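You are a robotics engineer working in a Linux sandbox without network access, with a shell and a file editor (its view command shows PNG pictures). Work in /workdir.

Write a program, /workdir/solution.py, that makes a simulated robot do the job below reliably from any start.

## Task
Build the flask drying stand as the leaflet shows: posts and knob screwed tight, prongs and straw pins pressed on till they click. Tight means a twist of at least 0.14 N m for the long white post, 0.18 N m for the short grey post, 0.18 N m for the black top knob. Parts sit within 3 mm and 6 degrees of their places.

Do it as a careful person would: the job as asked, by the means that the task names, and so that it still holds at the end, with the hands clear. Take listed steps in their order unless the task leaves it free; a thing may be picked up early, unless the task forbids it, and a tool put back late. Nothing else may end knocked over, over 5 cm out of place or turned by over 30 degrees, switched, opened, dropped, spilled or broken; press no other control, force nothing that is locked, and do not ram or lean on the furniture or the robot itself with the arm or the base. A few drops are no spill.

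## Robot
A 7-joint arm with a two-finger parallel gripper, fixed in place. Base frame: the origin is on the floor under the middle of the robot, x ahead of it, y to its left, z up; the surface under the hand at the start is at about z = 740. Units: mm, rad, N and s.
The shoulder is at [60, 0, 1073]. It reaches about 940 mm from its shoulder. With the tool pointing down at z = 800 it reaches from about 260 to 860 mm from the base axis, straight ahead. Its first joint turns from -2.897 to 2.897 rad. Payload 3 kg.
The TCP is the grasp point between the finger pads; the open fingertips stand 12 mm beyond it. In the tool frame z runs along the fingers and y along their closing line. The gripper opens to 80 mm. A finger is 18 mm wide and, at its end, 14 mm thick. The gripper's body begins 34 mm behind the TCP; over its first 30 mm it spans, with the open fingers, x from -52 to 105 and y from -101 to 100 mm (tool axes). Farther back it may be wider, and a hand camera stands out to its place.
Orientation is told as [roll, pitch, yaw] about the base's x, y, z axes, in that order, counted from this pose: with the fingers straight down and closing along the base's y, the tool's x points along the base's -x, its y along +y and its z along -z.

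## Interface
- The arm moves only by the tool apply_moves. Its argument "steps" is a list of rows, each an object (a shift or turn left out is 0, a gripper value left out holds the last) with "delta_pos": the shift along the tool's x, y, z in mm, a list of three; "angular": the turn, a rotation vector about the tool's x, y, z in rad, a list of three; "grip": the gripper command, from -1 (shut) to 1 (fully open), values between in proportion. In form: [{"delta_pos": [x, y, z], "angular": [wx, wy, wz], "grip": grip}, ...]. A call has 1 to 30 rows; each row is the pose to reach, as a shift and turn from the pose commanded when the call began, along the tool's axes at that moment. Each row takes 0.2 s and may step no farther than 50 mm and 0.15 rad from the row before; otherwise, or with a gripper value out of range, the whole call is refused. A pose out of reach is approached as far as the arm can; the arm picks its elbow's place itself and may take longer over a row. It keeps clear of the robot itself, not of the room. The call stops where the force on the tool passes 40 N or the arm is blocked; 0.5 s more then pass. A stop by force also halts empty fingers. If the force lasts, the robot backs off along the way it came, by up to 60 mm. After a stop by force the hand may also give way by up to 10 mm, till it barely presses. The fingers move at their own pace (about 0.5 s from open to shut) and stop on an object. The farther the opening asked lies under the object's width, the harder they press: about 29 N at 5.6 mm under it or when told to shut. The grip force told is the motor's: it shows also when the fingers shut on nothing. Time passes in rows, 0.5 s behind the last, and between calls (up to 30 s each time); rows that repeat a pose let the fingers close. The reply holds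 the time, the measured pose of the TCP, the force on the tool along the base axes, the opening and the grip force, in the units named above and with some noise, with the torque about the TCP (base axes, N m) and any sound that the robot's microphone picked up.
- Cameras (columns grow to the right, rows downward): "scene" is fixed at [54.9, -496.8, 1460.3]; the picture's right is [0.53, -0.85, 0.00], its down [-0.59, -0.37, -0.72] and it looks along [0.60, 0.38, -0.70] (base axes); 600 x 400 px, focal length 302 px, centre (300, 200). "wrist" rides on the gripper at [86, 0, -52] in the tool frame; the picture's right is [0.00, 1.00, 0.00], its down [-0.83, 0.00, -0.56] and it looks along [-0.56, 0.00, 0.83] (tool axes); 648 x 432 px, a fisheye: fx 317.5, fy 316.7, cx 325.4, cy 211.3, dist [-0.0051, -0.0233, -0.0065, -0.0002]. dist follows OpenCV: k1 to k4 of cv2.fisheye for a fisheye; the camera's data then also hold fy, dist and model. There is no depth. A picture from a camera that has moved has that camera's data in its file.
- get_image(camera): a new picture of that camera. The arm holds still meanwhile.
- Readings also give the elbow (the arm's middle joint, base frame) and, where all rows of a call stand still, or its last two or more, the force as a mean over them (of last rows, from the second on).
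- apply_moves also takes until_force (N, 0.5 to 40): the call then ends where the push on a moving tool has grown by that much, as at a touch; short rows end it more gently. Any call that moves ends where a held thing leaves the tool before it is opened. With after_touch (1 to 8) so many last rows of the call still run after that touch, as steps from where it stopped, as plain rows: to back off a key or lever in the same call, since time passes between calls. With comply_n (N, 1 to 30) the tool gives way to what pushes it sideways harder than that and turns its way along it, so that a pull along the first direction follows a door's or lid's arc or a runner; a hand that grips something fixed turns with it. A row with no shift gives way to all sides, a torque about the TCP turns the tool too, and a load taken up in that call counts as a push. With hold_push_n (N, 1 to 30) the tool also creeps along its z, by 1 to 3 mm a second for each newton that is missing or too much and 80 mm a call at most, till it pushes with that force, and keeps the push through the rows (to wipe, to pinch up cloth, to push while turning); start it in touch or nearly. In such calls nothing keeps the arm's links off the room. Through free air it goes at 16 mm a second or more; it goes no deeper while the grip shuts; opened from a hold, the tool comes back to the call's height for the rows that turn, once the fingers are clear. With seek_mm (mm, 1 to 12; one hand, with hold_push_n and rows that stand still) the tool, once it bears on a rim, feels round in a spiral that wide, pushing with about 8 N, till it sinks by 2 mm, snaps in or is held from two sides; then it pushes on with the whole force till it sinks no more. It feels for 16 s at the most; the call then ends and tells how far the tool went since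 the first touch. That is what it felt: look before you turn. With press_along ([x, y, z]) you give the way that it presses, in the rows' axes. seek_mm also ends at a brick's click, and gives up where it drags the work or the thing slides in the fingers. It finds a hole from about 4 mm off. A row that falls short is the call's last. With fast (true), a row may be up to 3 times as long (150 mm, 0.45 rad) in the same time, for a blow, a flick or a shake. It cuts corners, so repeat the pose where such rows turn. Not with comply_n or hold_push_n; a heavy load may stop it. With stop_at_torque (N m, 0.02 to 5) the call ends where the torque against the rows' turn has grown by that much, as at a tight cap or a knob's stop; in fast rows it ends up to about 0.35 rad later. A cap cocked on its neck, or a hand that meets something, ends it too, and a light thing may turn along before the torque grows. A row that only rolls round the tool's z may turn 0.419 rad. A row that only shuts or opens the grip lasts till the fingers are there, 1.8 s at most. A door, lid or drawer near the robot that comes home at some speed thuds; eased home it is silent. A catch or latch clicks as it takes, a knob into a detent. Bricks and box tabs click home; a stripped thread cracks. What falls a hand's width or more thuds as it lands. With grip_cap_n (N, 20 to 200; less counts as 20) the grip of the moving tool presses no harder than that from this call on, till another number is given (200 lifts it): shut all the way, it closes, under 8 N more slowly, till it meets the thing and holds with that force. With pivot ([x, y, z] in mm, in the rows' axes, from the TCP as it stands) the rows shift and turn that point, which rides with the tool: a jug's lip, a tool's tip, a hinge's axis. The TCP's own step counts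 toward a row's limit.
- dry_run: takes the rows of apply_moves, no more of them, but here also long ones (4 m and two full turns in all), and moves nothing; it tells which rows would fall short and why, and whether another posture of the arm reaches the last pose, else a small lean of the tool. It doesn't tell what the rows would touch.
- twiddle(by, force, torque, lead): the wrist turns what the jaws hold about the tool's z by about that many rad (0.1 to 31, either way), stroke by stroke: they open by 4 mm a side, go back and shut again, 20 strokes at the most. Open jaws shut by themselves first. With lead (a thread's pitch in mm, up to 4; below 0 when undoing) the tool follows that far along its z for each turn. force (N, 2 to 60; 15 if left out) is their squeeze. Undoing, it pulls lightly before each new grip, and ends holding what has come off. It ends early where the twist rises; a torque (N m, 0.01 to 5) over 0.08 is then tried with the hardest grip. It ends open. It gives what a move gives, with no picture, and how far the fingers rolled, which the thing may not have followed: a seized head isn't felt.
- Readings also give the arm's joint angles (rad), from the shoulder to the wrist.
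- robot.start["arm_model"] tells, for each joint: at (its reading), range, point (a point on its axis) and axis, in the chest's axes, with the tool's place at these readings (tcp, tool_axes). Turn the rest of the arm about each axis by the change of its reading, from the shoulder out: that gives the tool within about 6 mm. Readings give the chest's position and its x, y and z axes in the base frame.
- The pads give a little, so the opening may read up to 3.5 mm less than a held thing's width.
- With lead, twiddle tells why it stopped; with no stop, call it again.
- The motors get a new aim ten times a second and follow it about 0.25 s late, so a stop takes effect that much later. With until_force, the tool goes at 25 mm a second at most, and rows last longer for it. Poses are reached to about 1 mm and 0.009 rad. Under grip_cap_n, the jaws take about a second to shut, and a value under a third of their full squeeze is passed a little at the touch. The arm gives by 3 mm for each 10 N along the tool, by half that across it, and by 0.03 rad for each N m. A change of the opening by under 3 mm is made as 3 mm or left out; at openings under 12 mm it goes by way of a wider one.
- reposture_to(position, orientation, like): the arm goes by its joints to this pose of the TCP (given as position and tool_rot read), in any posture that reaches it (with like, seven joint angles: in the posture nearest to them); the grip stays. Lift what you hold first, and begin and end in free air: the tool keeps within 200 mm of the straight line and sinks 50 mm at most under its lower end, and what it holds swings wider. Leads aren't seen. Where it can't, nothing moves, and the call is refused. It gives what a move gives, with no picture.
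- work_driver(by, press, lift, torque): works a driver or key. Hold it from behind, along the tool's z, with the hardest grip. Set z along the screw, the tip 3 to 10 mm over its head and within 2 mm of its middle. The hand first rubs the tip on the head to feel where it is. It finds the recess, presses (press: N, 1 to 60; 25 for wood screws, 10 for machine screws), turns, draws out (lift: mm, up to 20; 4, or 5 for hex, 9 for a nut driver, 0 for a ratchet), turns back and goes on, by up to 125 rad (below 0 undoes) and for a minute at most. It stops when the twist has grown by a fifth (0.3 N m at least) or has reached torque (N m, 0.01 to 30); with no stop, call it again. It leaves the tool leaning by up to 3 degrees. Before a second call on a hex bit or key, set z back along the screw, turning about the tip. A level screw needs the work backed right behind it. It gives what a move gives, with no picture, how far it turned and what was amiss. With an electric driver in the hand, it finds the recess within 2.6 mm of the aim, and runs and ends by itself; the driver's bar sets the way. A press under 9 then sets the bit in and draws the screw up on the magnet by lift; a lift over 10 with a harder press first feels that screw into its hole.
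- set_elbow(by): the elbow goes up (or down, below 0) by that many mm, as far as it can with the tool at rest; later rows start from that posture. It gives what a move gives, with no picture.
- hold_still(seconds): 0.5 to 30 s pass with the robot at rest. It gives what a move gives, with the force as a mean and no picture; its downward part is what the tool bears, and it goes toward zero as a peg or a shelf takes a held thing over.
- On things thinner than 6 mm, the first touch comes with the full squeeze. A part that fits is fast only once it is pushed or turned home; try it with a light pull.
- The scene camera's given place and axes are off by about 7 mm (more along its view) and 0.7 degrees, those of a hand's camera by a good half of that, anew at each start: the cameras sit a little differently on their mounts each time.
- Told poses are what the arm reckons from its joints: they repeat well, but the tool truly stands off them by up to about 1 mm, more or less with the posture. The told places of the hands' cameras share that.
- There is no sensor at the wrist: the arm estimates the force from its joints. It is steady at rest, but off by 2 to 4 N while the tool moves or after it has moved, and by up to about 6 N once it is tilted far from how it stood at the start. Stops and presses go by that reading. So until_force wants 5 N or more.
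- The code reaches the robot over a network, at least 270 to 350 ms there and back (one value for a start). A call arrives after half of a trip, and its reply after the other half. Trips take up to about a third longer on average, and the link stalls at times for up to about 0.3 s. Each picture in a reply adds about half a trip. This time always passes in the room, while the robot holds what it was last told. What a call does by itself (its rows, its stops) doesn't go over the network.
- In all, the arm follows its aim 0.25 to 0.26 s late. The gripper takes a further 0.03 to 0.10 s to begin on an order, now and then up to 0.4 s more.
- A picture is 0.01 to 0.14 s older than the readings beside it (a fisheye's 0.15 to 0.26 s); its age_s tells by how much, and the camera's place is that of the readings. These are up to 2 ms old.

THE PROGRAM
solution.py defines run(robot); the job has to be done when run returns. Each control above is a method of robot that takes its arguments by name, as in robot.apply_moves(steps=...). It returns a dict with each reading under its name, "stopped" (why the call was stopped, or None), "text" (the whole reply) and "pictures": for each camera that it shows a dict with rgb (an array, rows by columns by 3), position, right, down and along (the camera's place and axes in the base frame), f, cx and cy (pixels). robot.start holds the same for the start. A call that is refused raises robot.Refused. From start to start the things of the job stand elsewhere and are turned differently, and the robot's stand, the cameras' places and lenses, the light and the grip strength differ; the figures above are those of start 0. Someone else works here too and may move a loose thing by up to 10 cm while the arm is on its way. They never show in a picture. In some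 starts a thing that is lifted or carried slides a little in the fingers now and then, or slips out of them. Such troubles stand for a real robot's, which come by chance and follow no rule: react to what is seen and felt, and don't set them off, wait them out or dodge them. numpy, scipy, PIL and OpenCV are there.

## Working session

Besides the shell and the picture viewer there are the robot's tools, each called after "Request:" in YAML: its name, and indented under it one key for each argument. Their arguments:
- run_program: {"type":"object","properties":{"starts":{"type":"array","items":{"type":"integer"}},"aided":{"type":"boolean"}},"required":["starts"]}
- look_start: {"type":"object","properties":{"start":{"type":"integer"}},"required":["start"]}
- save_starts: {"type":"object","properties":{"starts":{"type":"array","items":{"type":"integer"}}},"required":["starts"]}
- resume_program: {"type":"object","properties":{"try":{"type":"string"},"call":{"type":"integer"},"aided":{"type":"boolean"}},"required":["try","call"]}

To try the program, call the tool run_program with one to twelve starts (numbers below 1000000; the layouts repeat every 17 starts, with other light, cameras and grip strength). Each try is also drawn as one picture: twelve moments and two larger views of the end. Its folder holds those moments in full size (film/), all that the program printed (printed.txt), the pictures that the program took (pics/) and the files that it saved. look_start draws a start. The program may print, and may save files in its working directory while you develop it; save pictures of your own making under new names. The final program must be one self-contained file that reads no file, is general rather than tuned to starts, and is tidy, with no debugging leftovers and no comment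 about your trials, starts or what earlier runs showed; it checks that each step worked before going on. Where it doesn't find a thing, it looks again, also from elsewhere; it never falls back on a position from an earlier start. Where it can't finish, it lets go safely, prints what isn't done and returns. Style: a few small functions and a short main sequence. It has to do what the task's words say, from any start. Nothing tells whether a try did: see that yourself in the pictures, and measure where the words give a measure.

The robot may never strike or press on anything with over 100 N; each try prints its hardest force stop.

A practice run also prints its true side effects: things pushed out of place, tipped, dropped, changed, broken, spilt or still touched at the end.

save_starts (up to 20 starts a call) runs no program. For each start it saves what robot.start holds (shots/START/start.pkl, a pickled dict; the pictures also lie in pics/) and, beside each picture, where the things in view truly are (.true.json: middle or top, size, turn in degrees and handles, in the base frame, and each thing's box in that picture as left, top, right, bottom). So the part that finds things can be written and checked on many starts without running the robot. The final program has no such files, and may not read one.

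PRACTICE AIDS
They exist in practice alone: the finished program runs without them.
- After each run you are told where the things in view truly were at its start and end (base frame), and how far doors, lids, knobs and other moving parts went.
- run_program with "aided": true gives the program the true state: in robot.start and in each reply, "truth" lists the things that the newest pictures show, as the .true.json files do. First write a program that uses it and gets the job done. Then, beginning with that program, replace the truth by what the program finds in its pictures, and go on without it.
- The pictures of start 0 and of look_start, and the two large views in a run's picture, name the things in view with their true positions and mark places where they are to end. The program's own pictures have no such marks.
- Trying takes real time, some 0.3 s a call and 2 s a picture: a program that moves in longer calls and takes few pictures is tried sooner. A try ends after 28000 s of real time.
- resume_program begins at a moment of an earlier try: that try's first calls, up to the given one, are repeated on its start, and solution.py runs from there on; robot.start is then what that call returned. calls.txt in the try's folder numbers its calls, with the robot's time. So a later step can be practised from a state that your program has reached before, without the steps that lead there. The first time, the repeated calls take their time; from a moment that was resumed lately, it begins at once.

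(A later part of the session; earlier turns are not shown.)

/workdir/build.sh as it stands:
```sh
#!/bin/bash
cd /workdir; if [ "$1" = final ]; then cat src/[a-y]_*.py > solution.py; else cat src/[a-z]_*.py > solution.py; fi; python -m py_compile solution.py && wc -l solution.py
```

Request:
resume_program:
  try: "040_start64"
  call: 66
  aided: true

```text
start 64: the program ran to its end; ended at 472 s after 110 calls; force stops 0; side effects: none; picture: runs/041_start64/film.png
truly, at the start (base frame, mm): white drip tray middle [357.0, 454.0, 750.0], turned 133.0 degrees; green prong tip middle [604.0, 57.0, 752.0], turned 149.0 degrees; green prong tip middle [627.0, 337.0, 752.0], turned -63.0 degrees; green prong tip middle [747.0, -104.0, 752.0], turned -69.0 degrees; green prong tip middle [553.0, -264.0, 752.0], turned -32.0 degrees; brush cup middle [565.0, 531.0, 776.0], turned -121.0 degrees; green lid dish middle [478.0, 147.0, 750.0], turned 163.0 degrees; seal hanger middle [534.0, -375.0, 750.0], turned 10.0 degrees; flask prong middle [807.0, 368.0, 809.0], turned -168.0 degrees; flask prong middle [771.0, 288.0, 809.0], turned 45.0 degrees; flask prong middle [680.0, -170.0, 809.0], turned -80.0 degrees; flask prong middle [593.0, -82.0, 809.0], turned -99.0 degrees; straw pin middle [603.0, 231.0, 790.0], turned -94.0 degrees; straw pin middle [853.0, 298.0, 790.0], turned -86.0 degrees; long white post middle [854.0, 6.0, 795.0], turned 26.0 degrees; short grey post middle [832.0, -381.0, 782.0], turned -99.0 degrees
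truly, at the end (base frame, mm): white drip tray middle [357.0, 454.0, 750.0], turned 133.0 degrees; green prong tip middle [604.0, 57.0, 752.0], turned 149.0 degrees; green prong tip middle [627.0, 337.0, 752.0], turned -63.0 degrees; green prong tip middle [747.0, -104.0, 752.0], turned -69.0 degrees; green prong tip middle [553.0, -264.0, 752.0], turned -32.0 degrees; brush cup middle [336.0, 268.0, 776.0], turned -124.0 degrees; green lid dish middle [478.0, 147.0, 750.0], turned 163.0 degrees; seal hanger middle [534.0, -375.0, 750.0], turned 10.0 degrees; flask prong middle [505.0, 338.0, 809.0], turned -57.0 degrees; flask prong middle [771.0, 288.0, 809.0], turned 45.0 degrees; flask prong middle [680.0, -170.0, 809.0], turned -80.0 degrees; flask prong middle [593.0, -82.0, 809.0], turned -99.0 degrees; straw pin middle [603.0, 231.0, 790.0], turned -94.0 degrees; straw pin middle [853.0, 298.0, 790.0], turned -86.0 degrees; long white post middle [854.0, 6.0, 795.0], turned 26.0 degrees; short grey post middle [832.0, -381.0, 782.0], turned -99.0 degrees
[('flask prong', array([779.99, 416.75, 740.  ]), np.float64(-1.1778480977157004))]
[('flask prong', array([722.91, 375.53, 740.  ]), np.float64(-0.9621595100033681))]
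Not done: drip tray, long white post, lid dish, short grey post, seal hanger, top knob, brush cup, straw pin, straw pin, flask prong, flask prong, flask prong, flask prong, prong tip, prong tip, prong tip, prong tip.
```

```bash
cd /workdir; W=150 tmp/lg 041_start64 "RAKE" 60 | grep -v "<   " | head -70
```

```text
[ 51 p 18 t 290.9] RAKE
[ 52 p 18 t 323.5] apply 1 [ 660.8 328.9 1080.3] [0. 0. 0.] F [-2. -1. -1.] Tz 0.01 w 0.0 j [ 0.4 0.43 0.13 1.45 -0.06 1.26 0.53] 
[ 53 p 18 t 328.8] apply 22 [ 739.7 429.3 1080.1] [0. 0.4 2.48] F [-3. -1. -1.] Tz 0.08 w 0.0 j [ 0.59 1.02 0.22 0.53 -0.58 1.52 -1.78] 
[ 54 p 18 t 333.4] apply 19 [786.9 485.1 808.2] [ 0. 0.6 -2.56] F [-1. -2. 2.] Tz -0.06 w 0.0 j [ 0.36 1.32 0.4 0.9 -0.68 0.41 -2.82] 
[ 55 p 18 t 336.9] apply 13 {'until_force': 10} [786.4 484.4 758.5] [ 0. 0.6 -2.56] F [-2. -1. 1.] Tz 0.03 w 0.0 j [ 0.4 1.47 0.4 0.74 -0.66 0.41 -2.8
[ 56 p 18 t 342.1] apply 22 {'until_force': 10} [715.5 438. 759.8] [ 0. 0.6 -2.56] F [-1. 1. 4.] Tz -0.22 w 0.0 j [ 0.38 1.09 0.17 1.41 -0.83 0.07 -2.
[ 57 p 18 t 343.7] apply 4 {'until_force': 10} [703.5 429.6 759.7] [ 0. 0.6 -2.56] F [ 1. -0. 5.] Tz 0.01 w 0.0 j [ 0.41 1.05 0.12 1.48 -0.85 0.02 -2.
[ 57 p 18 t 343.7] RAKED
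[ 57 p 18 t 343.7] > recover 
[ 58 p 18 t 345.4] apply 1 [703.2 429.5 759.6] [ 0. 0.6 -2.56] F [-1. -1. 1.] Tz 0.03 w 18.0 j [ 0.41 1.05 0.12 1.48 -0.85 0.03 -2.44] 
[ 59 p 18 t 347.0] apply 4 [703.7 429.8 813.7] [ 0. 0.6 -2.56] F [-2. -0. 0.] Tz -0.12 w 18.0 j [ 0.35 0.93 0.2 1.56 -0.85 0.09 -2.49] 
[ 59 p 18 t 347.0] > take_stock 
[ 60 p 18 t 352.2] apply 22 [ 608.4 208.6 1071.5] [-0.01 0.44 1.79] F [-1. 0. 0.] Tz 0.01 w 18.0 j [ 0.26 0.18 0.25 1.84 -0.49 1.28 -1.11] 
[ 61 p 18 t 356.0] apply 15 [ 519.2 -0.4 1080.2] [-0. 0.3 -0. ] F [-1. -2. 1.] Tz -0.17 w 18.0 j [ 0.01 -0.09 -0.01 2.1 -0. 1.42 0.01] 
[ 62 p 18 t 357.4] apply 1 [ 519.2 -0.4 1080.2] [-0. 0.3 -0. ] F [-1. -1. 0.] Tz -0.16 w 80.0 j [ 0.01 -0.09 -0.01 2.1 -0. 1.42 0. ] 
[ 63 p 18 t 360.1] apply 9 [ 499.7 330.5 1080.7] [-0. 0.3 -0.01] F [-3. -2. -0.] Tz 0.0 w 80.0 j [0.31 0.15 0.29 1.82 0.13 1.42 0.58] 
[ 64 p 19 t 360.1] pic
[ 65 p 19 t 363.2] apply 9 [ 519.3 -0.8 1080.4] [ 0. 0.3 -0.01] F [-2. 0. 1.] Tz -0.04 w 80.0 j [ 0.01 -0.09 -0.01 2.1 0. 1.42 0. ] 
[ 66 p 20 t 363.2] pic
[ 67 p 20 t 366.4] apply 9 [ 498.5 -330.3 1080.3] [ 0. 0.3 -0.01] F [-1. 0. -0.] Tz -0.05 w 80.0 j [-0.29 0.15 -0.31 1.82 -0.12 1.42 -0.57] 
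[ 68 p 21 t 366.4] pic
[ 69 p 21 t 368.8] apply 5 [ 660.3 -330.3 1080.3] [ 0. 0.01 -0.01] F [-2. -1. 0.] Tz -0.02 w 80.0 j [-0.31 0.44 -0.24 1.45 0.11 1.27 -0.56] 
[ 70 p 22 t 368.8] pic
[ 71 p 22 t 371.9] apply 9 [ 680.6 -0.6 1080.5] [ 0. 0. -0.01] F [-2. -3. -0.] Tz 0.0 w 80.0 j [ 0.05 0.22 -0.06 1.76 0.02 1.17 -0.01] 
[ 72 p 23 t 371.9] pic
[ 73 p 23 t 375.2] apply 9 [ 661.4 329.5 1080.8] [ 0. 0. -0.01] F [-3. -1. -0.] Tz -0.17 w 80.0 j [ 0.44 0.43 0.07 1.45 -0.03 1.26 0.52] 
[ 74 p 24 t 375.2] pic
[ 74 p 24 t 375.2] < base [723.65 79.96 740. ] 0.0027388760346712406 leaflet [903.28 81.3 740. ] mount [-1.18 2.61 1.62 -0.01 0.01 0. ] [0. 0. 0.86]
[ 74 p 24 t 375.2] < drip tray [346.37 444.89 740. ] -2.39
[ 74 p 24 t 375.2] < lid dish [477.93 145.7 740. ] 0.0
[ 74 p 24 t 375.2] < prong tip [ 552.42 -264. 740. ] 0.0
[ 74 p 24 t 375.2] < prong tip [602.72 56.28 740. ] 0.0
[ 74 p 24 t 375.2] < prong tip [625.57 336.26 740. ] 0.0
[ 74 p 24 t 375.2] < prong tip [ 746.02 -103.84 740. ] 0.0
[ 74 p 24 t 375.2] < straw pin [602.01 230.3 740. ] 0.0
[ 74 p 24 t 375.2] < straw pin [850.75 297.37 740. ] 0.0
[ 74 p 24 t 375.2] < long white post [852.98 5.92 740. ] 0.0
[ 74 p 24 t 375.2] < seal hanger [ 531.18 -364.76 740. ] 1.74
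[ 74 p 24 t 375.2] < flask prong [591.77 -82.7 740. ] 0.0
[ 74 p 24 t 375.2] < flask prong [769.85 287.64 740. ] 0.0
[ 74 p 24 t 375.2] < flask prong [ 679.44 -171.05 740. ] 0.0
[ 74 p 24 t 375.2] < flask prong LYING [722.91 375.53 740. ] -0.96
[ 74 p 24 t 375.2] < top knob [ 456.34 -111.02 740. ] 0.0
[ 74 p 24 t 375.2] < short grey post [ 831.45 -381.74 740. ] 0.0
[ 74 p 24 t 375.2] < brush cup [564.12 531.28 740. ] 0.0
[ 74 p 24 t 375.2] > stand_up 
[ 74 p 24 t 375.2] > pick_up ('brush cup', ([564.12, 531.28, 740. ]), (0, 0), ([564.12, 531.28, 800. , 0.81, 0. ]), ([336. , 268. , 800. , 0.77, 0. ])
[ 75 p 24 t 407.0] apply 1 [ 661.4 329.2 1080.8] [ 0. 0. -0.01] F [-3. -1. -0.] Tz -0.17 w 64.0 j [ 0.44 0.43 0.07 1.45 -0.03 1.26 0.52] 
[ 76 p 24 t 410.8] apply 15 [564.3 530.9 920.2] [-0. 0. 0.81] F [-2. -1. 1.] Tz 0.05 w 64.0 j [ 0.64 0.74 0.24 1.38 -0.18 1.04 0.1 ] 
[ 77 p 25 t 410.8] pic
[ 77 p 25 t 410.8] < target [564.96 531. 740. ] 0.0
[ 78 p 25 t 413.3] apply 5 [565.5 530.5 845.4] [0. 0. 0.81] F [-3. -1. 1.] Tz 0.07 w 64.0 j [ 0.65 0.85 0.22 1.38 -0.21 0.93 0.11] 
[ 79 p 26 t 413.3] pic
[ 79 p 26 t 413.3] < target [564.96 531.33 740. ] 0.0
[ 80 p 26 t 415.6] apply 4 [565.9 530.5 811.9] [-0. 0. 0.81] F [-2. -1. 1.] Tz -0.01 w 64.0 j [ 0.65 0.92 0.21 1.37 -0.21 0.88 0.11] 
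[ 81 p 26 t 416.9] apply 2 [564.4 530.9 802.3] [-0. 0. 0.81] F [-2. -3. -1.] Tz -0.09 w 64.0 j [ 0.66 0.93 0.2 1.37 -0.22 0.86 0.12] 
[ 82 p 26 t 418.1] apply 2 [564.5 530.9 800.1] [0. 0. 0.81] F [-2. -2. -0.] Tz 0.03 w 64.0 j [ 0.66 0.94 0.2 1.37 -0.22 0.86 0.12] 
[ 83 p 26 t 419.8] apply 1 [564.6 530.9 800.5] [-0. 0. 0.81] F [-2. -2. -1.] Tz -0.01 w 44.8 j [ 0.66 0.93 0.2 1.37 -0.22 0.86 0.12] 
[ 84 p 26 t 421.2] apply 3 [564.8 531. 815. ] [0. 0. 0.81] F [-1. -2. -3.] Tz -0.16 w 44.8 j [ 0.65 0.91 0.21 1.37 -0.21 0.88 0.11] 
[ 84 p 26 t 421.2] > set_aside 
[ 85 p 26 t 424.9] apply 14 [335.1 268. 830.2] [0. 0. 0.77] F [-2. -1. -2.] Tz -0.07 w 44.8 j [ 0.46 0.08 0.29 2.77 -0.09 0.29 0.07] 
```

```bash
cd /workdir; ./build.sh
```

```text
1373 solution.py
```

Request:
run_program:
  starts: [66,67,68,69,70,71,72,73,74,75,76,77]

```text
start 66: the program ran to its end; ended at 1135 s after 649 calls; force stops 0; side effects: none; picture: runs/042_start66/film.png
truly, at the start (base frame, mm): white drip tray middle [414.0, 188.0, 750.0], turned 81.0 degrees; green prong tip middle [624.0, 336.0, 752.0], turned -116.0 degrees; green prong tip middle [782.0, 400.0, 752.0], turned -164.0 degrees; green prong tip middle [760.0, -346.0, 752.0], turned -14.0 degrees; green prong tip middle [327.0, -115.0, 752.0], turned 122.0 degrees; brush cup middle [602.0, 467.0, 776.0], turned -40.0 degrees; green lid dish middle [505.0, -422.0, 750.0], turned -66.0 degrees; seal hanger middle [442.0, -106.0, 750.0], turned 142.0 degrees; flask prong middle [830.0, 377.0, 809.0], turned 5.0 degrees; flask prong middle [836.0, 288.0, 809.0], turned -59.0 degrees; flask prong middle [628.0, -251.0, 809.0], turned 47.0 degrees; flask prong middle [721.0, -257.0, 809.0], turned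 -4.0 degrees; straw pin middle [620.0, 281.0, 790.0], turned -66.0 degrees; straw pin middle [721.0, 320.0, 790.0], turned -80.0 degrees; long white post middle [743.0, -200.0, 795.0], turned 71.0 degrees; short grey post middle [744.0, -123.0, 782.0], turned -88.0 degrees
truly, at the end (base frame, mm): white drip tray middle [683.0, 81.0, 758.0], turned -90.0 degrees; green prong tip middle [770.0, 192.0, 918.0], turned -121.0 degrees; green prong tip middle [681.0, 192.0, 918.0], turned 45.0 degrees; green prong tip middle [769.0, -32.0, 918.0], turned 79.0 degrees; green prong tip middle [679.0, -32.0, 918.0], turned 120.0 degrees; brush cup middle [675.0, 80.0, 814.0], turned -83.0 degrees; green lid dish middle [766.0, 80.0, 866.0], turned -17.0 degrees; seal hanger middle [772.0, 90.0, 938.0], turned 147.0 degrees; flask prong middle [681.0, 192.0, 848.0], turned -82.0 degrees; flask prong middle [771.0, 192.0, 848.0], turned 157.0 degrees; flask prong middle [680.0, -32.0, 848.0], turned 89.0 degrees; flask prong middle [770.0, -32.0, 848.0], turned 94.0 degrees; straw pin middle [667.0, 24.0, 828.0], turned -41.0 degrees; straw pin middle [667.0, 136.0, 828.0], turned -153.0 degrees; long white post middle [765.0, 80.0, 833.0], turned 43.0 degrees; short grey post middle [765.0, 80.0, 918.0], turned -63.0 degrees
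Setback: the prong tip is not where it was.
The stand is built.

start 67: the program ran to its end; ended at 1278 s after 690 calls; force stops 0; side effects: none; picture: runs/042_start67/film.png
truly, at the start (base frame, mm): white drip tray middle [455.0, 222.0, 750.0], turned 115.0 degrees; green prong tip middle [554.0, 82.0, 752.0], turned 1.0 degrees; green prong tip middle [707.0, 257.0, 752.0], turned -6.0 degrees; green prong tip middle [722.0, -433.0, 752.0], turned -106.0 degrees; green prong tip middle [758.0, -218.0, 752.0], turned 31.0 degrees; brush cup middle [619.0, 348.0, 776.0], turned -136.0 degrees; green lid dish middle [464.0, -33.0, 750.0], turned 110.0 degrees; seal hanger middle [632.0, -282.0, 750.0], turned 1.0 degrees; flask prong middle [696.0, 340.0, 809.0], turned -161.0 degrees; flask prong middle [637.0, 240.0, 809.0], turned 5.0 degrees; flask prong middle [853.0, -51.0, 809.0], turned -20.0 degrees; flask prong middle [553.0, -133.0, 809.0], turned -122.0 degrees; straw pin middle [611.0, 178.0, 790.0], turned -84.0 degrees; straw pin middle [710.0, 202.0, 790.0], turned -86.0 degrees; long white post middle [846.0, -352.0, 795.0], turned -74.0 degrees; short grey post middle [468.0, -255.0, 782.0], turned -48.0 degrees
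truly, at the end (base frame, mm): white drip tray middle [684.0, -21.0, 758.0], turned -90.0 degrees; green prong tip middle [681.0, -132.0, 918.0], turned -10.0 degrees; green prong tip middle [771.0, 92.0, 918.0], turned 19.0 degrees; green prong tip middle [681.0, 92.0, 918.0], turned -65.0 degrees; green prong tip middle [771.0, -132.0, 918.0], turned 59.0 degrees; brush cup middle [676.0, -21.0, 814.0], turned 175.0 degrees; green lid dish middle [765.0, -20.0, 866.0], turned 103.0 degrees; seal hanger middle [772.0, -30.0, 938.0], turned 30.0 degrees; flask prong middle [681.0, 92.0, 848.0], turned 148.0 degrees; flask prong middle [771.0, 92.0, 848.0], turned 40.0 degrees; flask prong middle [771.0, -132.0, 848.0], turned 55.0 degrees; flask prong middle [681.0, -132.0, 848.0], turned -88.0 degrees; straw pin middle [668.0, -76.0, 828.0], turned 40.0 degrees; straw pin middle [668.0, 36.0, 828.0], turned -141.0 degrees; long white post middle [766.0, -20.0, 833.0], turned 118.0 degrees; short grey post middle [766.0, -20.0, 918.0], turned 1.0 degrees
Setback: the brush cup slid in the fingers.
The stand is built.

start 68: the program ran to its end; ended at 1175 s after 661 calls; force stops 0; side effects: none; picture: runs/042_start68/film.png
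truly, at the start (base frame, mm): white drip tray middle [501.0, 343.0, 750.0], turned 53.0 degrees; green prong tip middle [877.0, 295.0, 752.0], turned -163.0 degrees; green prong tip middle [721.0, 297.0, 752.0], turned -58.0 degrees; green prong tip middle [649.0, -299.0, 752.0], turned 76.0 degrees; green prong tip middle [548.0, 51.0, 752.0], turned 33.0 degrees; brush cup middle [781.0, 181.0, 776.0], turned 166.0 degrees; green lid dish middle [539.0, -73.0, 750.0], turned -103.0 degrees; seal hanger middle [742.0, -319.0, 750.0], turned 48.0 degrees; flask prong middle [578.0, 171.0, 809.0], turned 19.0 degrees; flask prong middle [787.0, 279.0, 809.0], turned 68.0 degrees; flask prong middle [539.0, -266.0, 809.0], turned 100.0 degrees; flask prong middle [487.0, -398.0, 809.0], turned 78.0 degrees; straw pin middle [671.0, 197.0, 790.0], turned -56.0 degrees; straw pin middle [718.0, 249.0, 790.0], turned -124.0 degrees; long white post middle [624.0, -439.0, 795.0], turned 20.0 degrees; short grey post middle [650.0, -209.0, 782.0], turned -50.0 degrees
truly, at the end (base frame, mm): white drip tray middle [683.0, -21.0, 758.0], turned -90.0 degrees; green prong tip middle [680.0, 92.0, 918.0], turned 106.0 degrees; green prong tip middle [770.0, 92.0, 918.0], turned -24.0 degrees; green prong tip middle [769.0, -132.0, 918.0], turned 43.0 degrees; brush cup middle [675.0, -20.0, 814.0], turned 100.0 degrees; green lid dish middle [765.0, -21.0, 866.0], turned -106.0 degrees; seal hanger middle [771.0, -10.0, 938.0], turned 151.0 degrees; flask prong middle [679.0, -132.0, 848.0], turned 19.0 degrees; flask prong middle [770.0, 92.0, 848.0], turned 103.0 degrees; flask prong middle [769.0, -132.0, 848.0], turned -160.0 degrees; flask prong middle [680.0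, 92.0, 848.0], turned 100.0 degrees; straw pin middle [667.0, 36.0, 828.0], turned -142.0 degrees; straw pin middle [667.0, -76.0, 828.0], turned 128.0 degrees; long white post middle [765.0, -20.0, 833.0], turned 56.0 degrees; short grey post middle [765.0, -20.0, 918.0], turned 21.0 degrees; black top knob middle [765.0, -20.0, 959.0], turned -65.0 degrees
The stand is built.

start 69: the program ran to its end; ended at 1265 s after 679 calls; force stops 0; side effects: none; picture: runs/042_start69/film.png
truly, at the start (base frame, mm): white drip tray middle [453.0, 302.0, 750.0], turned 62.0 degrees; green prong tip middle [585.0, 50.0, 752.0], turned -109.0 degrees; green prong tip middle [615.0, 481.0, 752.0], turned -41.0 degrees; green prong tip middle [706.0, -247.0, 752.0], turned -160.0 degrees; green prong tip middle [806.0, -247.0, 752.0], turned -13.0 degrees; brush cup middle [607.0, 541.0, 776.0], turned 95.0 degrees; green lid dish middle [556.0, -157.0, 750.0], turned 163.0 degrees; seal hanger middle [739.0, -352.0, 750.0], turned 68.0 degrees; flask prong middle [894.0, 384.0, 809.0], turned 13.0 degrees; flask prong middle [481.0, 501.0, 809.0], turned -121.0 degrees; flask prong middle [586.0, -286.0, 809.0], turned -57.0 degrees; flask prong middle [710.0, -116.0, 809.0], turned 102.0 degrees; straw pin middle [801.0, 307.0, 790.0], turned -115.0 degrees; straw pin middle [676.0, 319.0, 790.0], turned -78.0 degrees; long white post middle [827.0, -354.0, 795.0], turned 80.0 degrees; short grey post middle [597.0, -15.0, 782.0], turned -132.0 degrees
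truly, at the end (base frame, mm): white drip tray middle [684.0, 79.0, 758.0], turned -90.0 degrees; green prong tip middle [770.0, -33.0, 918.0], turned -90.0 degrees; green prong tip middle [771.0, 192.0, 918.0], turned -26.0 degrees; green prong tip middle [944.0, -171.0, 750.0], turned 159.0 degrees; green prong tip middle [806.0, -247.0, 752.0], turned -15.0 degrees; brush cup middle [675.0, 80.0, 814.0], turned -32.0 degrees; green lid dish middle [765.0, 80.0, 866.0], turned -173.0 degrees; seal hanger middle [771.0, 70.0, 938.0], turned 30.0 degrees; flask prong middle [680.0, 192.0, 848.0], turned -26.0 degrees; flask prong middle [770.0, 192.0, 848.0], turned -115.0 degrees; flask prong middle [680.0, -32.0, 848.0], turned -11.0 degrees; flask prong middle [770.0, -32.0, 848.0], turned -172.0 degrees; straw pin middle [667.0, 136.0, 828.0], turned 177.0 degrees; straw pin middle [667.0, 24.0, 828.0], turned -53.0 degrees; long white post middle [765.0, 80.0, 833.0], turned -39.0 degrees; short grey post middle [765.0, 80.0, 918.0], turned -151.0 degrees
Setback: the prong tip is not where it was.
Setback: the prong tip slipped out of the fingers.
Setback: the prong tip cannot be picked up where it was found.
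Setback: the prong tip cannot be picked up where it was found.
Setback: the prong tip cannot be picked up where it was found.
Setback: the prong tip cannot be picked up where it was found.
Not done: prong tip, prong tip.

start 70: the program ran to its end; ended at 1298 s after 625 calls; force stops 0; side effects: ds tip is still touched; picture: runs/042_start70/film.png
truly, at the start (base frame, mm): white drip tray middle [512.0, 319.0, 750.0], turned -81.0 degrees; green prong tip middle [499.0, 217.0, 752.0], turned -31.0 degrees; green prong tip middle [476.0, 514.0, 752.0], turned -85.0 degrees; green prong tip middle [738.0, -110.0, 752.0], turned 140.0 degrees; green prong tip middle [851.0, -205.0, 752.0], turned 14.0 degrees; brush cup middle [686.0, 497.0, 776.0], turned -89.0 degrees; green lid dish middle [510.0, -225.0, 750.0], turned -92.0 degrees; seal hanger middle [634.0, -302.0, 750.0], turned 114.0 degrees; flask prong middle [860.0, -26.0, 809.0], turned -15.0 degrees; flask prong middle [804.0, 307.0, 809.0], turned 61.0 degrees; flask prong middle [528.0, 147.0, 809.0], turned -61.0 degrees; flask prong middle [896.0, -277.0, 809.0], turned 29.0 degrees; straw pin middle [658.0, 273.0, 790.0], turned -103.0 degrees; straw pin middle [713.0, 307.0, 790.0], turned -63.0 degrees; long white post middle [600.0, -151.0, 795.0], turned 146.0 degrees; short grey post middle [829.0, -392.0, 782.0], turned -36.0 degrees
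truly, at the end (base frame, mm): white drip tray middle [681.0, 83.0, 758.0], turned -91.0 degrees; green prong tip middle [771.0, 192.0, 918.0], turned -2.0 degrees; green prong tip middle [476.0, 514.0, 752.0], turned -85.0 degrees; green prong tip middle [766.0, -32.0, 918.0], turned -171.0 degrees; green prong tip middle [639.0, -30.0, 1305.0], turned -167.0 degrees; brush cup middle [673.0, 82.0, 814.0], turned -131.0 degrees; green lid dish middle [763.0, 80.0, 866.0], turned -60.0 degrees; seal hanger middle [769.0, 91.0, 938.0], turned 151.0 degrees; flask prong middle [766.0, -32.0, 848.0], turned 152.0 degrees; flask prong middle [770.0, 192.0, 848.0], turned -19.0 degrees; flask prong middle [680.0, 194.0, 848.0], turned -91.0 degrees; flask prong middle [676.0, -30.0, 848.0], turned 83.0 degrees; straw pin middle [664.0, 26.0, 828.0], turned -81.0 degrees; straw pin middle [666.0, 138.0, 828.0], turned -126.0 degrees; long white post middle [763.0, 80.0, 833.0], turned 167.0 degrees; short grey post middle [763.0, 80.0, 918.0], turned -155.0 degrees
Setback: the prong tip does not go home.
Setback: there is no room to put the prong tip down.
Setback: there is no room to put the prong tip down.
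Setback: there is no room to put the prong tip down.
Setback: there is no room to put the prong tip down.
Setback: there is no room to put the prong tip down.
Setback: there is no room to put the prong tip down.
Setback: there is no room to put the prong tip down.
Not done: prong tip, prong tip.

start 71: the program ran to its end; ended at 1183 s after 657 calls; force stops 0; side effects: none; picture: runs/042_start71/film.png
truly, at the start (base frame, mm): white drip tray middle [405.0, 295.0, 750.0], turned -160.0 degrees; green prong tip middle [675.0, 394.0, 752.0], turned -154.0 degrees; green prong tip middle [851.0, 114.0, 752.0], turned -88.0 degrees; green prong tip middle [671.0, -416.0, 752.0], turned -147.0 degrees; green prong tip middle [536.0, -224.0, 752.0], turned 88.0 degrees; brush cup middle [823.0, 305.0, 776.0], turned -51.0 degrees; green lid dish middle [499.0, -88.0, 750.0], turned 103.0 degrees; seal hanger middle [754.0, -335.0, 750.0], turned -108.0 degrees; flask prong middle [656.0, 259.0, 809.0], turned 161.0 degrees; flask prong middle [634.0, 468.0, 809.0], turned -152.0 degrees; flask prong middle [732.0, -223.0, 809.0], turned 166.0 degrees; flask prong middle [616.0, -360.0, 809.0], turned 94.0 degrees; straw pin middle [856.0, 59.0, 790.0], turned -89.0 degrees; straw pin middle [762.0, 257.0, 790.0], turned -87.0 degrees; long white post middle [884.0, -311.0, 795.0], turned 157.0 degrees; short grey post middle [591.0, -174.0, 782.0], turned -67.0 degrees
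truly, at the end (base frame, mm): white drip tray middle [684.0, -19.0, 758.0], turned -90.0 degrees; green prong tip middle [681.0, 92.0, 918.0], turned -179.0 degrees; green prong tip middle [771.0, 92.0, 918.0], turned -19.0 degrees; green prong tip middle [681.0, -132.0, 918.0], turned -125.0 degrees; green prong tip middle [771.0, -131.0, 918.0], turned 53.0 degrees; brush cup middle [676.0, -20.0, 814.0], turned -114.0 degrees; green lid dish middle [766.0, -20.0, 866.0], turned 102.0 degrees; seal hanger middle [772.0, -10.0, 938.0], turned 149.0 degrees; flask prong middle [771.0, 92.0, 848.0], turned -166.0 degrees; flask prong middle [681.0, 92.0, 848.0], turned 147.0 degrees; flask prong middle [771.0, -132.0, 848.0], turned -105.0 degrees; flask prong middle [681.0, -132.0, 848.0], turned 147.0 degrees; straw pin middle [668.0, 36.0, 828.0], turned -141.0 degrees; straw pin middle [668.0, -76.0, 828.0], turned -72.0 degrees; long white post middle [766.0, -20.0, 833.0], turned 87.0 degrees; short grey post middle [766.0, -20.0, 918.0], turned -79.0 degrees
The stand is built.

start 72: the program ran to its end; ended at 1097 s after 632 calls; force stops 0; side effects: none; picture: runs/042_start72/film.png
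truly, at the start (base frame, mm): white drip tray middle [512.0, 102.0, 750.0], turned 118.0 degrees; green prong tip middle [718.0, 263.0, 752.0], turned -140.0 degrees; green prong tip middle [652.0, 280.0, 752.0], turned -82.0 degrees; green prong tip middle [762.0, -232.0, 752.0], turned -114.0 degrees; green prong tip middle [506.0, -144.0, 752.0], turned 90.0 degrees; brush cup middle [703.0, 373.0, 776.0], turned 17.0 degrees; green lid dish middle [359.0, -363.0, 750.0], turned 134.0 degrees; seal hanger middle [579.0, -377.0, 750.0], turned 30.0 degrees; flask prong middle [564.0, -39.0, 809.0], turned -3.0 degrees; flask prong middle [798.0, 275.0, 809.0], turned -78.0 degrees; flask prong middle [643.0, -233.0, 809.0], turned 159.0 degrees; flask prong middle [599.0, -147.0, 809.0], turned 89.0 degrees; straw pin middle [667.0, 232.0, 790.0], turned -85.0 degrees; straw pin middle [727.0, 208.0, 790.0], turned -101.0 degrees; long white post middle [561.0, -284.0, 795.0], turned -126.0 degrees; short grey post middle [356.0, -164.0, 782.0], turned -34.0 degrees
truly, at the end (base frame, mm): white drip tray middle [683.0, -20.0, 758.0], turned -90.0 degrees; green prong tip middle [770.0, 92.0, 918.0], turned -105.0 degrees; green prong tip middle [680.0, 92.0, 918.0], turned -99.0 degrees; green prong tip middle [770.0, -132.0, 918.0], turned -86.0 degrees; green prong tip middle [680.0, -132.0, 918.0], turned 96.0 degrees; brush cup middle [675.0, -21.0, 814.0], turned -14.0 degrees; green lid dish middle [765.0, -20.0, 866.0], turned 173.0 degrees; seal hanger middle [771.0, -31.0, 938.0], turned 30.0 degrees; flask prong middle [680.0, 92.0, 848.0], turned -9.0 degrees; flask prong middle [770.0, 92.0, 848.0], turned -43.0 degrees; flask prong middle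 [770.0, -132.0, 848.0], turned -110.0 degrees; flask prong middle [680.0, -132.0, 848.0], turned 113.0 degrees; straw pin middle [667.0, 36.0, 828.0], turned -151.0 degrees; straw pin middle [667.0, -76.0, 828.0], turned -75.0 degrees; long white post middle [765.0, -20.0, 833.0], turned -138.0 degrees; short grey post middle [765.0, -20.0, 918.0], turned -43.0 degrees
The stand is built.

start 73: the program ran to its end; ended at 1317 s after 723 calls; force stops 0; side effects: none; picture: runs/042_start73/film.png
truly, at the start (base frame, mm): white drip tray middle [432.0, 73.0, 750.0], turned 102.0 degrees; green prong tip middle [660.0, 100.0, 752.0], turned 4.0 degrees; green prong tip middle [578.0, -39.0, 752.0], turned -6.0 degrees; green prong tip middle [623.0, -614.0, 752.0], turned 10.0 degrees; green prong tip middle [419.0, -359.0, 752.0], turned 168.0 degrees; brush cup middle [520.0, 272.0, 776.0], turned 27.0 degrees; green lid dish middle [524.0, -283.0, 750.0], turned -83.0 degrees; seal hanger middle [836.0, -423.0, 750.0], turned 95.0 degrees; flask prong middle [563.0, 24.0, 809.0], turned 164.0 degrees; flask prong middle [581.0, 93.0, 809.0], turned 97.0 degrees; flask prong middle [847.0, -178.0, 809.0], turned 57.0 degrees; flask prong middle [599.0, -451.0, 809.0], turned -45.0 degrees; straw pin middle [779.0, 71.0, 790.0], turned -56.0 degrees; straw pin middle [686.0, 202.0, 790.0], turned -58.0 degrees; long white post middle [764.0, -520.0, 795.0], turned -114.0 degrees; short grey post middle [592.0, -147.0, 782.0], turned 164.0 degrees
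truly, at the end (base frame, mm): white drip tray middle [684.0, -121.0, 758.0], turned -90.0 degrees; green prong tip middle [771.0, -232.0, 918.0], turned 25.0 degrees; green prong tip middle [771.0, -8.0, 918.0], turned 58.0 degrees; green prong tip middle [681.0, -8.0, 918.0], turned -104.0 degrees; green prong tip middle [681.0, -232.0, 918.0], turned -167.0 degrees; brush cup middle [676.0, -120.0, 814.0], turned -15.0 degrees; green lid dish middle [766.0, -120.0, 866.0], turned -61.0 degrees; seal hanger middle [772.0, -110.0, 938.0], turned 148.0 degrees; flask prong middle [771.0, -8.0, 848.0], turned -138.0 degrees; flask prong middle [681.0, -8.0, 848.0], turned 25.0 degrees; flask prong middle [771.0, -232.0, 848.0], turned -147.0 degrees; flask prong middle [681.0, -232.0, 848.0], turned 14.0 degrees; straw pin middle [668.0, -176.0, 828.0], turned -19.0 degrees; straw pin middle [668.0, -64.0, 828.0], turned -98.0 degrees; long white post middle [766.0, -120.0, 833.0], turned 63.0 degrees; short grey post middle [766.0, -120.0, 918.0], turned 140.0 degrees
The stand is built.

start 74: the program ran to its end; ended at 1209 s after 688 calls; force stops 0; side effects: none; picture: runs/042_start74/film.png
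truly, at the start (base frame, mm): white drip tray middle [557.0, 87.0, 750.0], turned 35.0 degrees; green prong tip middle [534.0, 332.0, 752.0], turned -91.0 degrees; green prong tip middle [550.0, 271.0, 752.0], turned 81.0 degrees; green prong tip middle [640.0, -69.0, 752.0], turned -140.0 degrees; green prong tip middle [533.0, -37.0, 752.0], turned 135.0 degrees; brush cup middle [654.0, 229.0, 776.0], turned -137.0 degrees; green lid dish middle [619.0, -240.0, 750.0], turned -93.0 degrees; seal hanger middle [468.0, -155.0, 750.0], turned 84.0 degrees; flask prong middle [635.0, 405.0, 809.0], turned 126.0 degrees; flask prong middle [916.0, 269.0, 809.0], turned 95.0 degrees; flask prong middle [608.0, -139.0, 809.0], turned 13.0 degrees; flask prong middle [835.0, -373.0, 809.0], turned -4.0 degrees; straw pin middle [846.0, 150.0, 790.0], turned -72.0 degrees; straw pin middle [851.0, 237.0, 790.0], turned -93.0 degrees; long white post middle [615.0, -420.0, 795.0], turned -40.0 degrees; short grey post middle [510.0, -372.0, 782.0], turned -150.0 degrees
truly, at the end (base frame, mm): white drip tray middle [734.0, -69.0, 758.0], turned -90.0 degrees; green prong tip middle [730.0, 42.0, 918.0], turned -129.0 degrees; green prong tip middle [820.0, 42.0, 918.0], turned 158.0 degrees; green prong tip middle [820.0, -182.0, 918.0], turned 125.0 degrees; brush cup middle [725.0, -70.0, 814.0], turned -164.0 degrees; green lid dish middle [816.0, -69.0, 866.0], turned -105.0 degrees; seal hanger middle [821.0, -59.0, 938.0], turned 152.0 degrees; flask prong middle [730.0, 42.0, 848.0], turned 75.0 degrees; flask prong middle [820.0, 42.0, 848.0], turned 30.0 degrees; flask prong middle [731.0, -182.0, 848.0], turned 42.0 degrees; flask prong middle [821.0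, -182.0, 848.0], turned 139.0 degrees; straw pin middle [718.0, -126.0, 828.0], turned 150.0 degrees; straw pin middle [717.0, -14.0, 828.0], turned -159.0 degrees; long white post middle [815.0, -70.0, 833.0], turned -58.0 degrees; short grey post middle [815.0, -70.0, 918.0], turned -141.0 degrees; black top knob middle [815.0, -70.0, 959.0], turned -81.0 degrees
Setback: the prong tip is not where it was.
The stand is built.

start 75: the program ran to its end; ended at 1115 s after 653 calls; force stops 0; side effects: none; picture: runs/042_start75/film.png
truly, at the start (base frame, mm): white drip tray middle [409.0, 186.0, 750.0], turned -19.0 degrees; green prong tip middle [626.0, 291.0, 752.0], turned -43.0 degrees; green prong tip middle [480.0, -223.0, 752.0], turned -38.0 degrees; green prong tip middle [538.0, -144.0, 752.0], turned 36.0 degrees; brush cup middle [814.0, 271.0, 776.0], turned 39.0 degrees; green lid dish middle [538.0, -25.0, 750.0], turned -66.0 degrees; seal hanger middle [564.0, -377.0, 750.0], turned 162.0 degrees; flask prong middle [700.0, 240.0, 809.0], turned 111.0 degrees; flask prong middle [941.0, 190.0, 809.0], turned 102.0 degrees; flask prong middle [808.0, -439.0, 809.0], turned 22.0 degrees; flask prong middle [613.0, -511.0, 809.0], turned -173.0 degrees; straw pin middle [666.0, 124.0, 790.0], turned -111.0 degrees; straw pin middle [589.0, 93.0, 790.0], turned -97.0 degrees; long white post middle [413.0, -432.0, 795.0], turned -101.0 degrees; short grey post middle [747.0, -315.0, 782.0], turned 53.0 degrees; black top knob middle [522.0, -534.0, 751.0], turned 3.0 degrees
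truly, at the end (base frame, mm): white drip tray middle [684.0, -119.0, 758.0], turned -90.0 degrees; green prong tip middle [681.0, -8.0, 918.0], turned -62.0 degrees; green prong tip middle [771.0, -8.0, 918.0], turned -33.0 degrees; green prong tip middle [771.0, -232.0, 918.0], turned -70.0 degrees; green prong tip middle [681.0, -232.0, 918.0], turned 24.0 degrees; brush cup middle [676.0, -119.0, 814.0], turned 37.0 degrees; green lid dish middle [766.0, -120.0, 866.0], turned -83.0 degrees; seal hanger middle [772.0, -109.0, 938.0], turned 149.0 degrees; flask prong middle [770.0, -8.0, 848.0], turned 150.0 degrees; flask prong middle [680.0, -8.0, 848.0], turned 81.0 degrees; flask prong middle [771.0, -232.0, 848.0], turned 173.0 degrees; flask prong middle [681.0, -232.0, 848.0], turned -113.0 degrees; straw pin middle [668.0, -64.0, 828.0], turned 179.0 degrees; straw pin middle [668.0, -176.0, 828.0], turned -62.0 degrees; long white post middle [766.0, -120.0, 833.0], turned -60.0 degrees; short grey post middle [766.0, -120.0, 918.0], turned 92.0 degrees
The stand is built.

start 76: the program ran to its end; ended at 1064 s after 605 calls; force stops 0; side effects: none; picture: runs/042_start76/film.png
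truly, at the start (base frame, mm): white drip tray middle [432.0, 141.0, 750.0], turned 68.0 degrees; green prong tip middle [693.0, 272.0, 752.0], turned 66.0 degrees; green prong tip middle [593.0, 458.0, 752.0], turned -8.0 degrees; green prong tip middle [554.0, -6.0, 752.0], turned -79.0 degrees; green prong tip middle [442.0, -45.0, 752.0], turned -87.0 degrees; brush cup middle [594.0, 363.0, 776.0], turned -86.0 degrees; green lid dish middle [555.0, -145.0, 750.0], turned -90.0 degrees; seal hanger middle [812.0, -329.0, 750.0], turned 69.0 degrees; flask prong middle [916.0, 308.0, 809.0], turned 107.0 degrees; flask prong middle [844.0, 336.0, 809.0], turned 1.0 degrees; flask prong middle [747.0, -202.0, 809.0], turned -92.0 degrees; flask prong middle [467.0, -184.0, 809.0], turned -64.0 degrees; straw pin middle [591.0, 253.0, 790.0], turned -97.0 degrees; straw pin middle [622.0, 301.0, 790.0], turned -95.0 degrees; long white post middle [523.0, -320.0, 795.0], turned -111.0 degrees; short grey post middle [716.0, -409.0, 782.0], turned -30.0 degrees
truly, at the end (base frame, mm): white drip tray middle [684.0, 80.0, 758.0], turned -90.0 degrees; green prong tip middle [770.0, 192.0, 918.0], turned -11.0 degrees; green prong tip middle [680.0, 192.0, 918.0], turned -30.0 degrees; green prong tip middle [770.0, -32.0, 918.0], turned -39.0 degrees; green prong tip middle [680.0, -32.0, 918.0], turned -70.0 degrees; brush cup middle [674.0, 80.0, 814.0], turned -63.0 degrees; green lid dish middle [765.0, 80.0, 866.0], turned -67.0 degrees; seal hanger middle [753.0, 81.0, 938.0], turned -91.0 degrees; flask prong middle [680.0, 192.0, 848.0], turned -125.0 degrees; flask prong middle [770.0, 192.0, 848.0], turned -116.0 degrees; flask prong middle [770.0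, -32.0, 848.0], turned 2.0 degrees; flask prong middle [680.0, -32.0, 848.0], turned -25.0 degrees; straw pin middle [667.0, 24.0, 828.0], turned -82.0 degrees; straw pin middle [667.0, 136.0, 828.0], turned -172.0 degrees; long white post middle [765.0, 80.0, 833.0], turned -70.0 degrees; short grey post middle [765.0, 80.0, 918.0], turned -15.0 degrees
The stand is built.

start 77: the program ran to its end; ended at 1196 s after 657 calls; force stops 1, the hardest at 40 N; side effects: none; picture: runs/042_start77/film.png
truly, at the start (base frame, mm): white drip tray middle [503.0, -12.0, 750.0], turned -76.0 degrees; green prong tip middle [715.0, 209.0, 752.0], turned -42.0 degrees; green prong tip middle [863.0, 26.0, 752.0], turned 60.0 degrees; green prong tip middle [790.0, -401.0, 752.0], turned 168.0 degrees; green prong tip middle [643.0, -421.0, 752.0], turned 92.0 degrees; brush cup middle [699.0, 312.0, 776.0], turned -162.0 degrees; green lid dish middle [722.0, -563.0, 750.0], turned 37.0 degrees; seal hanger middle [462.0, -549.0, 750.0], turned 10.0 degrees; flask prong middle [431.0, 154.0, 809.0], turned -15.0 degrees; flask prong middle [841.0, 130.0, 809.0], turned -30.0 degrees; flask prong middle [711.0, -430.0, 809.0], turned 17.0 degrees; flask prong middle [475.0, -335.0, 809.0], turned 16.0 degrees; straw pin middle [761.0, 107.0, 790.0], turned -96.0 degrees; straw pin middle [714.0, 149.0, 790.0], turned -121.0 degrees; long white post middle [644.0, -305.0, 795.0], turned 5.0 degrees; short grey post middle [551.0, -240.0, 782.0], turned -133.0 degrees
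truly, at the end (base frame, mm): white drip tray middle [684.0, -120.0, 758.0], turned -90.0 degrees; green prong tip middle [680.0, -8.0, 918.0], turned -50.0 degrees; green prong tip middle [771.0, -8.0, 918.0], turned 18.0 degrees; green prong tip middle [770.0, -232.0, 918.0], turned -158.0 degrees; green prong tip middle [680.0, -232.0, 918.0], turned 109.0 degrees; brush cup middle [676.0, -119.0, 814.0], turned -149.0 degrees; green lid dish middle [766.0, -120.0, 866.0], turned 158.0 degrees; seal hanger middle [754.0, -120.0, 938.0], turned -87.0 degrees; flask prong middle [680.0, -8.0, 848.0], turned -60.0 degrees; flask prong middle [770.0, -8.0, 848.0], turned 18.0 degrees; flask prong middle [770.0, -232.0, 848.0], turned -9.0 degrees; flask prong middle [680.0, -232.0, 848.0], turned 73.0 degrees; straw pin middle [667.0, -176.0, 828.0], turned -38.0 degrees; straw pin middle [667.0, -64.0, 828.0], turned 179.0 degrees; long white post middle [765.0, -120.0, 833.0], turned 23.0 degrees; short grey post middle [765.0, -120.0, 918.0], turned -169.0 degrees
The stand is built.
```

```bash
cd /workdir; cat tmp/before; W=175 tmp/before 042_start70 "does not go home" 42; W=175 tmp/lg 042_start70 "does not go home" 12
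```

```text
#!/bin/bash
# before run_start pattern count [occurrence]
f=/workdir/runs/$1/log.txt; n=$(grep -n -- "$2" $f | sed -n "${4:-1}p" | cut -d: -f1); sed -n "$((n-$3)),$((n+1))p" $f | sed -E 's/ +/ /g; s/array//g; s/stopped in row ([0-9]+): the force on the tool changed.*as the tool got/TOUCH\1/; s/stopped in row ([0-9]+): the torque grew.*measured one/TORQUE\1/' | cut -c1-${W:-190}
[ 588 p 97 t1053.5] > pick_up ('prong tip', ([ 852.42, -205.23, 740. ]), (0.16, 0), ([ 852.42, -205.23, 755.28, 2.89, 0.16]), ([682.21, -32.73, 921.28, -0.23, 0.16]), 15)
[ 589 p 97 t1055.3] apply 1 [770.9 191.7 973.1] [-0. -0.01 0.97] F [-0. 3. -0.] Tz -0.01 w 38.8 j [ 0.24 0.68 0.03 1.32 -0.02 1.13 -0.7 ] 
[ 590 p 97 t1060.8] apply 22 [ 853.4 -205.3 913.4] [-0. 0.16 2.89] F [-1. 3. -0.] Tz -0.07 w 38.8 j [-0.38 1.03 0.24 0.94 -0.23 1.03 -3.06] 
[ 591 p 97 t1062.1] apply 2 [ 852.2 -204.9 876.5] [-0. 0.16 2.89] F [-1. 2. 1.] Tz 0.08 w 38.8 j [-0.38 1.07 0.23 0.95 -0.23 0.98 -3.05] 
[ 592 p 98 t1062.1] pic
[ 592 p 98 t1062.1] < target [ 852.12 -204.95 740. ] 0.0
[ 593 p 98 t1064.5] apply 5 [ 852.1 -204.9 801.9] [-0. 0.16 2.89] F [-1. 2. -0.] Tz -0.01 w 38.8 j [-0.37 1.21 0.22 0.9 -0.25 0.9 -3.05] 
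[ 594 p 99 t1064.5] pic
[ 594 p 99 t1064.5] < target [ 852.45 -205. 740. ] 0.0
[ 595 p 99 t1066.8] apply 4 [ 852.5 -205.1 768.5] [-0. 0.16 2.89] F [-1. 2. 1.] Tz 0.11 w 38.8 j [-0.36 1.29 0.21 0.83 -0.25 0.88 -3.06] 
[ 596 p 99 t1068.0] apply 2 [ 853. -204.2 756.6] [-0. 0.16 2.89] F [-1. 2. 0.] Tz 0.11 w 38.8 j [-0.35 1.33 0.21 0.79 -0.25 0.88 -3.06] 
[ 597 p 99 t1069.3] apply 1 [ 853. -204.5 756.7] [-0. 0.16 2.89] F [-1. 2. 0.] Tz 0.1 w 19.8 j [-0.35 1.33 0.21 0.79 -0.25 0.88 -3.06] 
[ 598 p 99 t1070.8] apply 3 [ 852.9 -204.4 771.2] [-0. 0.16 2.89] F [-1. 2. -1.] Tz -0.01 w 19.8 j [-0.36 1.28 0.22 0.83 -0.25 0.88 -3.06] 
[ 598 p 99 t1070.8] < fetch -0.22708465863738667 [-2.9 0.06 15.07]
[ 598 p 99 t1070.8] > line_up 
[ 599 p 99 t1076.1] apply 22 [738.4 -90.1 962.7] [-0. 0.16 0.82] F [ 1. 3. -0.] Tz 0.08 w 19.8 j [ 0.01 0.58 -0.14 1.51 -0.06 1.15 -0.9 ] 
[ 600 p 99 t1079.1] apply 11 [680.8 -33.2 962.2] [ 0. 0.16 -0.22] F [-1. 2. -0.] Tz 0.06 w 19.8 j [ 0.14 0.43 -0.23 1.75 0.13 1.14 0.07] 
[ 601 p100 t1079.1] pic
[ 601 p100 t1079.1] > see_held 
[ 601 p100 t1079.1] < see_held True [-3.98 0.3 12.74]
[ 602 p100 t1081.5] apply 4 [681.7 -32.5 934.6] [ 0. 0.25 -0.22] F [-0. 3. -1.] Tz 0.1 w 19.8 j [ 0.13 0.52 -0.22 1.67 0.15 1.21 0.07] 
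[ 603 p101 t1081.5] pic
[ 603 p101 t1081.5] > see_held 
[ 603 p101 t1081.5] < see_held True [-4.06 0.26 12.63]
[ 604 p101 t1083.5] apply 2 [681.7 -32.5 935.6] [ 0. 0.25 -0.22] F [-0. 3. -2.] Tz 0.06 w 19.8 j [ 0.13 0.52 -0.22 1.67 0.15 1.22 0.07] 
[ 604 p101 t1083.5] < line_up [681.02 -32.41 919.24 -0.23 0.25] [-4.06 0.26 12.63]
[ 604 p101 t1083.5] < base [726.96 79.63 740. ] -0.0007
[ 604 p101 t1083.5] > engage 
[ 605 p101 t1085.8] apply 11 {'until_force': 10} [681.6 -32.5 931.5] [ 0. 0.25 -0.22] F [-2. 3. 0.] Tz 0.19 w 19.8 j [ 0.13 0.52 -0.22 1.68 0.15 1.21 0.07] TOUCH7 
[ 606 p101 t1087.5] apply 8 {'until_force': 10} [681.8 -32.6 931.6] [ 0. 0.25 -0.22] F [-2. 3. 0.] Tz 0.15 w 19.8 j [ 0.12 0.52 -0.22 1.68 0.15 1.21 0.07] TOUCH4 
[ 607 p101 t1089.2] apply 4 {'hold_push_n': 16} [683.5 -33.2 929.5] [ 0. 0.25 -0.22] F [-3. 3. 13.] Tz 0.16 w 19.8 j [ 0.12 0.53 -0.22 1.67 0.15 1.2 0.07] 
[ 608 p101 t1090.2] apply 1 [682.5 -32.7 928.9] [ 0. 0.25 -0.22] F [-1. 3. 1.] Tz 0.14 w 19.8 j [ 0.12 0.53 -0.22 1.67 0.15 1.2 0.07] 
[ 609 p101 t1091.7] apply 3 [682.9 -33. 935. ] [ 0. 0.25 -0.22] F [-1. 2. -2.] Tz -0.1 w 19.8 j [ 0.12 0.52 -0.22 1.67 0.15 1.22 0.07] 
[ 610 p101 t1092.9] apply 2 [680.4 -32.5 935.5] [ 0. 0.25 -0.22] F [-0. 2. -2.] Tz 0.0 w 19.8 j [ 0.12 0.51 -0.22 1.68 0.15 1.21 0.07] 
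[ 611 p101 t1094.2] apply 2 [680.5 -32.7 934.4] [ 0. 0.25 -0.22] F [-1. 2. -1.] Tz 0.09 w 19.8 j [ 0.12 0.51 -0.22 1.68 0.15 1.21 0.07] 
[ 612 p101 t1095.4] apply 2 [680.6 -31.2 934.6] [ 0. 0.25 -0.22] F [-1. 2. -1.] Tz 0.11 w 19.8 j [ 0.13 0.51 -0.22 1.68 0.15 1.21 0.07] 
[ 613 p101 t1098.4] apply 10 {'until_force': 10} [681.6 -32.3 926.7] [-0. 0.24 -0.22] F [ 1. 1. -1.] Tz 0.33 w 19.4 j [ 0.12 0.52 -0.22 1.69 0.15 1.18 0.07] TOUCH10 
[ 614 p101 t1100.3] apply 5 {'until_force': 10} [681.7 -32.4 926.6] [ 0. 0.25 -0.23] F [1. 1. 0.] Tz 0.28 w 19.4 j [ 0.12 0.53 -0.21 1.68 0.16 1.2 0.07] TOUCH5 
[ 615 p101 t1102.0] apply 4 {'hold_push_n': 16} [682. -32.2 926.3] [ 0. 0.25 -0.23] F [-3. 0. 15.] Tz 0.31 w 20.1 j [ 0.12 0.53 -0.21 1.67 0.16 1.2 0.07] 
[ 616 p101 t1103.1] apply 1 [681.7 -32.3 926.1] [ 0. 0.25 -0.23] F [1. 1. 0.] Tz 0.32 w 20.1 j [ 0.12 0.53 -0.21 1.68 0.16 1.2 0.07] 
[ 617 p101 t1104.8] apply 4 {'hold_push_n': 24} [682. -32.2 925.4] [ 0. 0.25 -0.23] F [-7. 1. 23.] Tz 0.32 w 20.1 j [ 0.12 0.53 -0.21 1.68 0.16 1.2 0.07] 
[ 618 p101 t1105.8] apply 1 [681.5 -32.1 925.2] [ 0. 0.25 -0.23] F [0. 1. 1.] Tz 0.33 w 20.1 j [ 0.12 0.53 -0.21 1.68 0.15 1.2 0.07] 
[ 618 p101 t1105.8] ! carry_out the prong tip does not go home
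[ 618 p101 t1105.8] > recover 
[ 618 p101 t1105.8] ! carry_out the prong tip does not go home
[ 618 p101 t1105.8] > recover 
[ 619 p101 t1107.5] apply 4 [680.9 -31.9 980. ] [ 0. 0.26 -0.23] F [-2. 2. -1.] Tz 0.02 w 20.1 j [ 0.12 0.47 -0.22 1.63 0.14 1.31 0.09] 
[ 619 p101 t1107.5] ! recover there is no room to put the prong tip down
[ 619 p101 t1107.5] > recover 
[ 620 p101 t1139.2] apply 4 [ 680.2 -32.1 1034.7] [ 0. 0.27 -0.23] F [-1. 4. -1.] Tz 0.08 w 20.1 j [ 0.12 0.42 -0.22 1.55 0.13 1.44 0.1 ] 
[ 620 p101 t1139.2] ! recover there is no room to put the prong tip down
[ 620 p101 t1139.2] > recover 
[ 621 p101 t1170.8] apply 4 [ 680.1 -31.7 1090.1] [ 0. 0.27 -0.23] F [-0. 3. -2.] Tz 0.12 w 20.1 j [ 0.11 0.41 -0.22 1.43 0.12 1.58 0.11] 
[ 621 p101 t1170.8] ! recover there is no room to put the prong tip down
[ 621 p101 t1170.8] > recover 
[ 622 p101 t1202.5] apply 4 [ 679.9 -31.7 1144.5] [ 0. 0.28 -0.23] F [-1. 4. -1.] Tz 0.21 w 20.1 j [ 0.1 0.41 -0.22 1.28 0.12 1.74 0.12] 
[ 622 p101 t1202.5] ! recover there is no room to put the prong tip down
```

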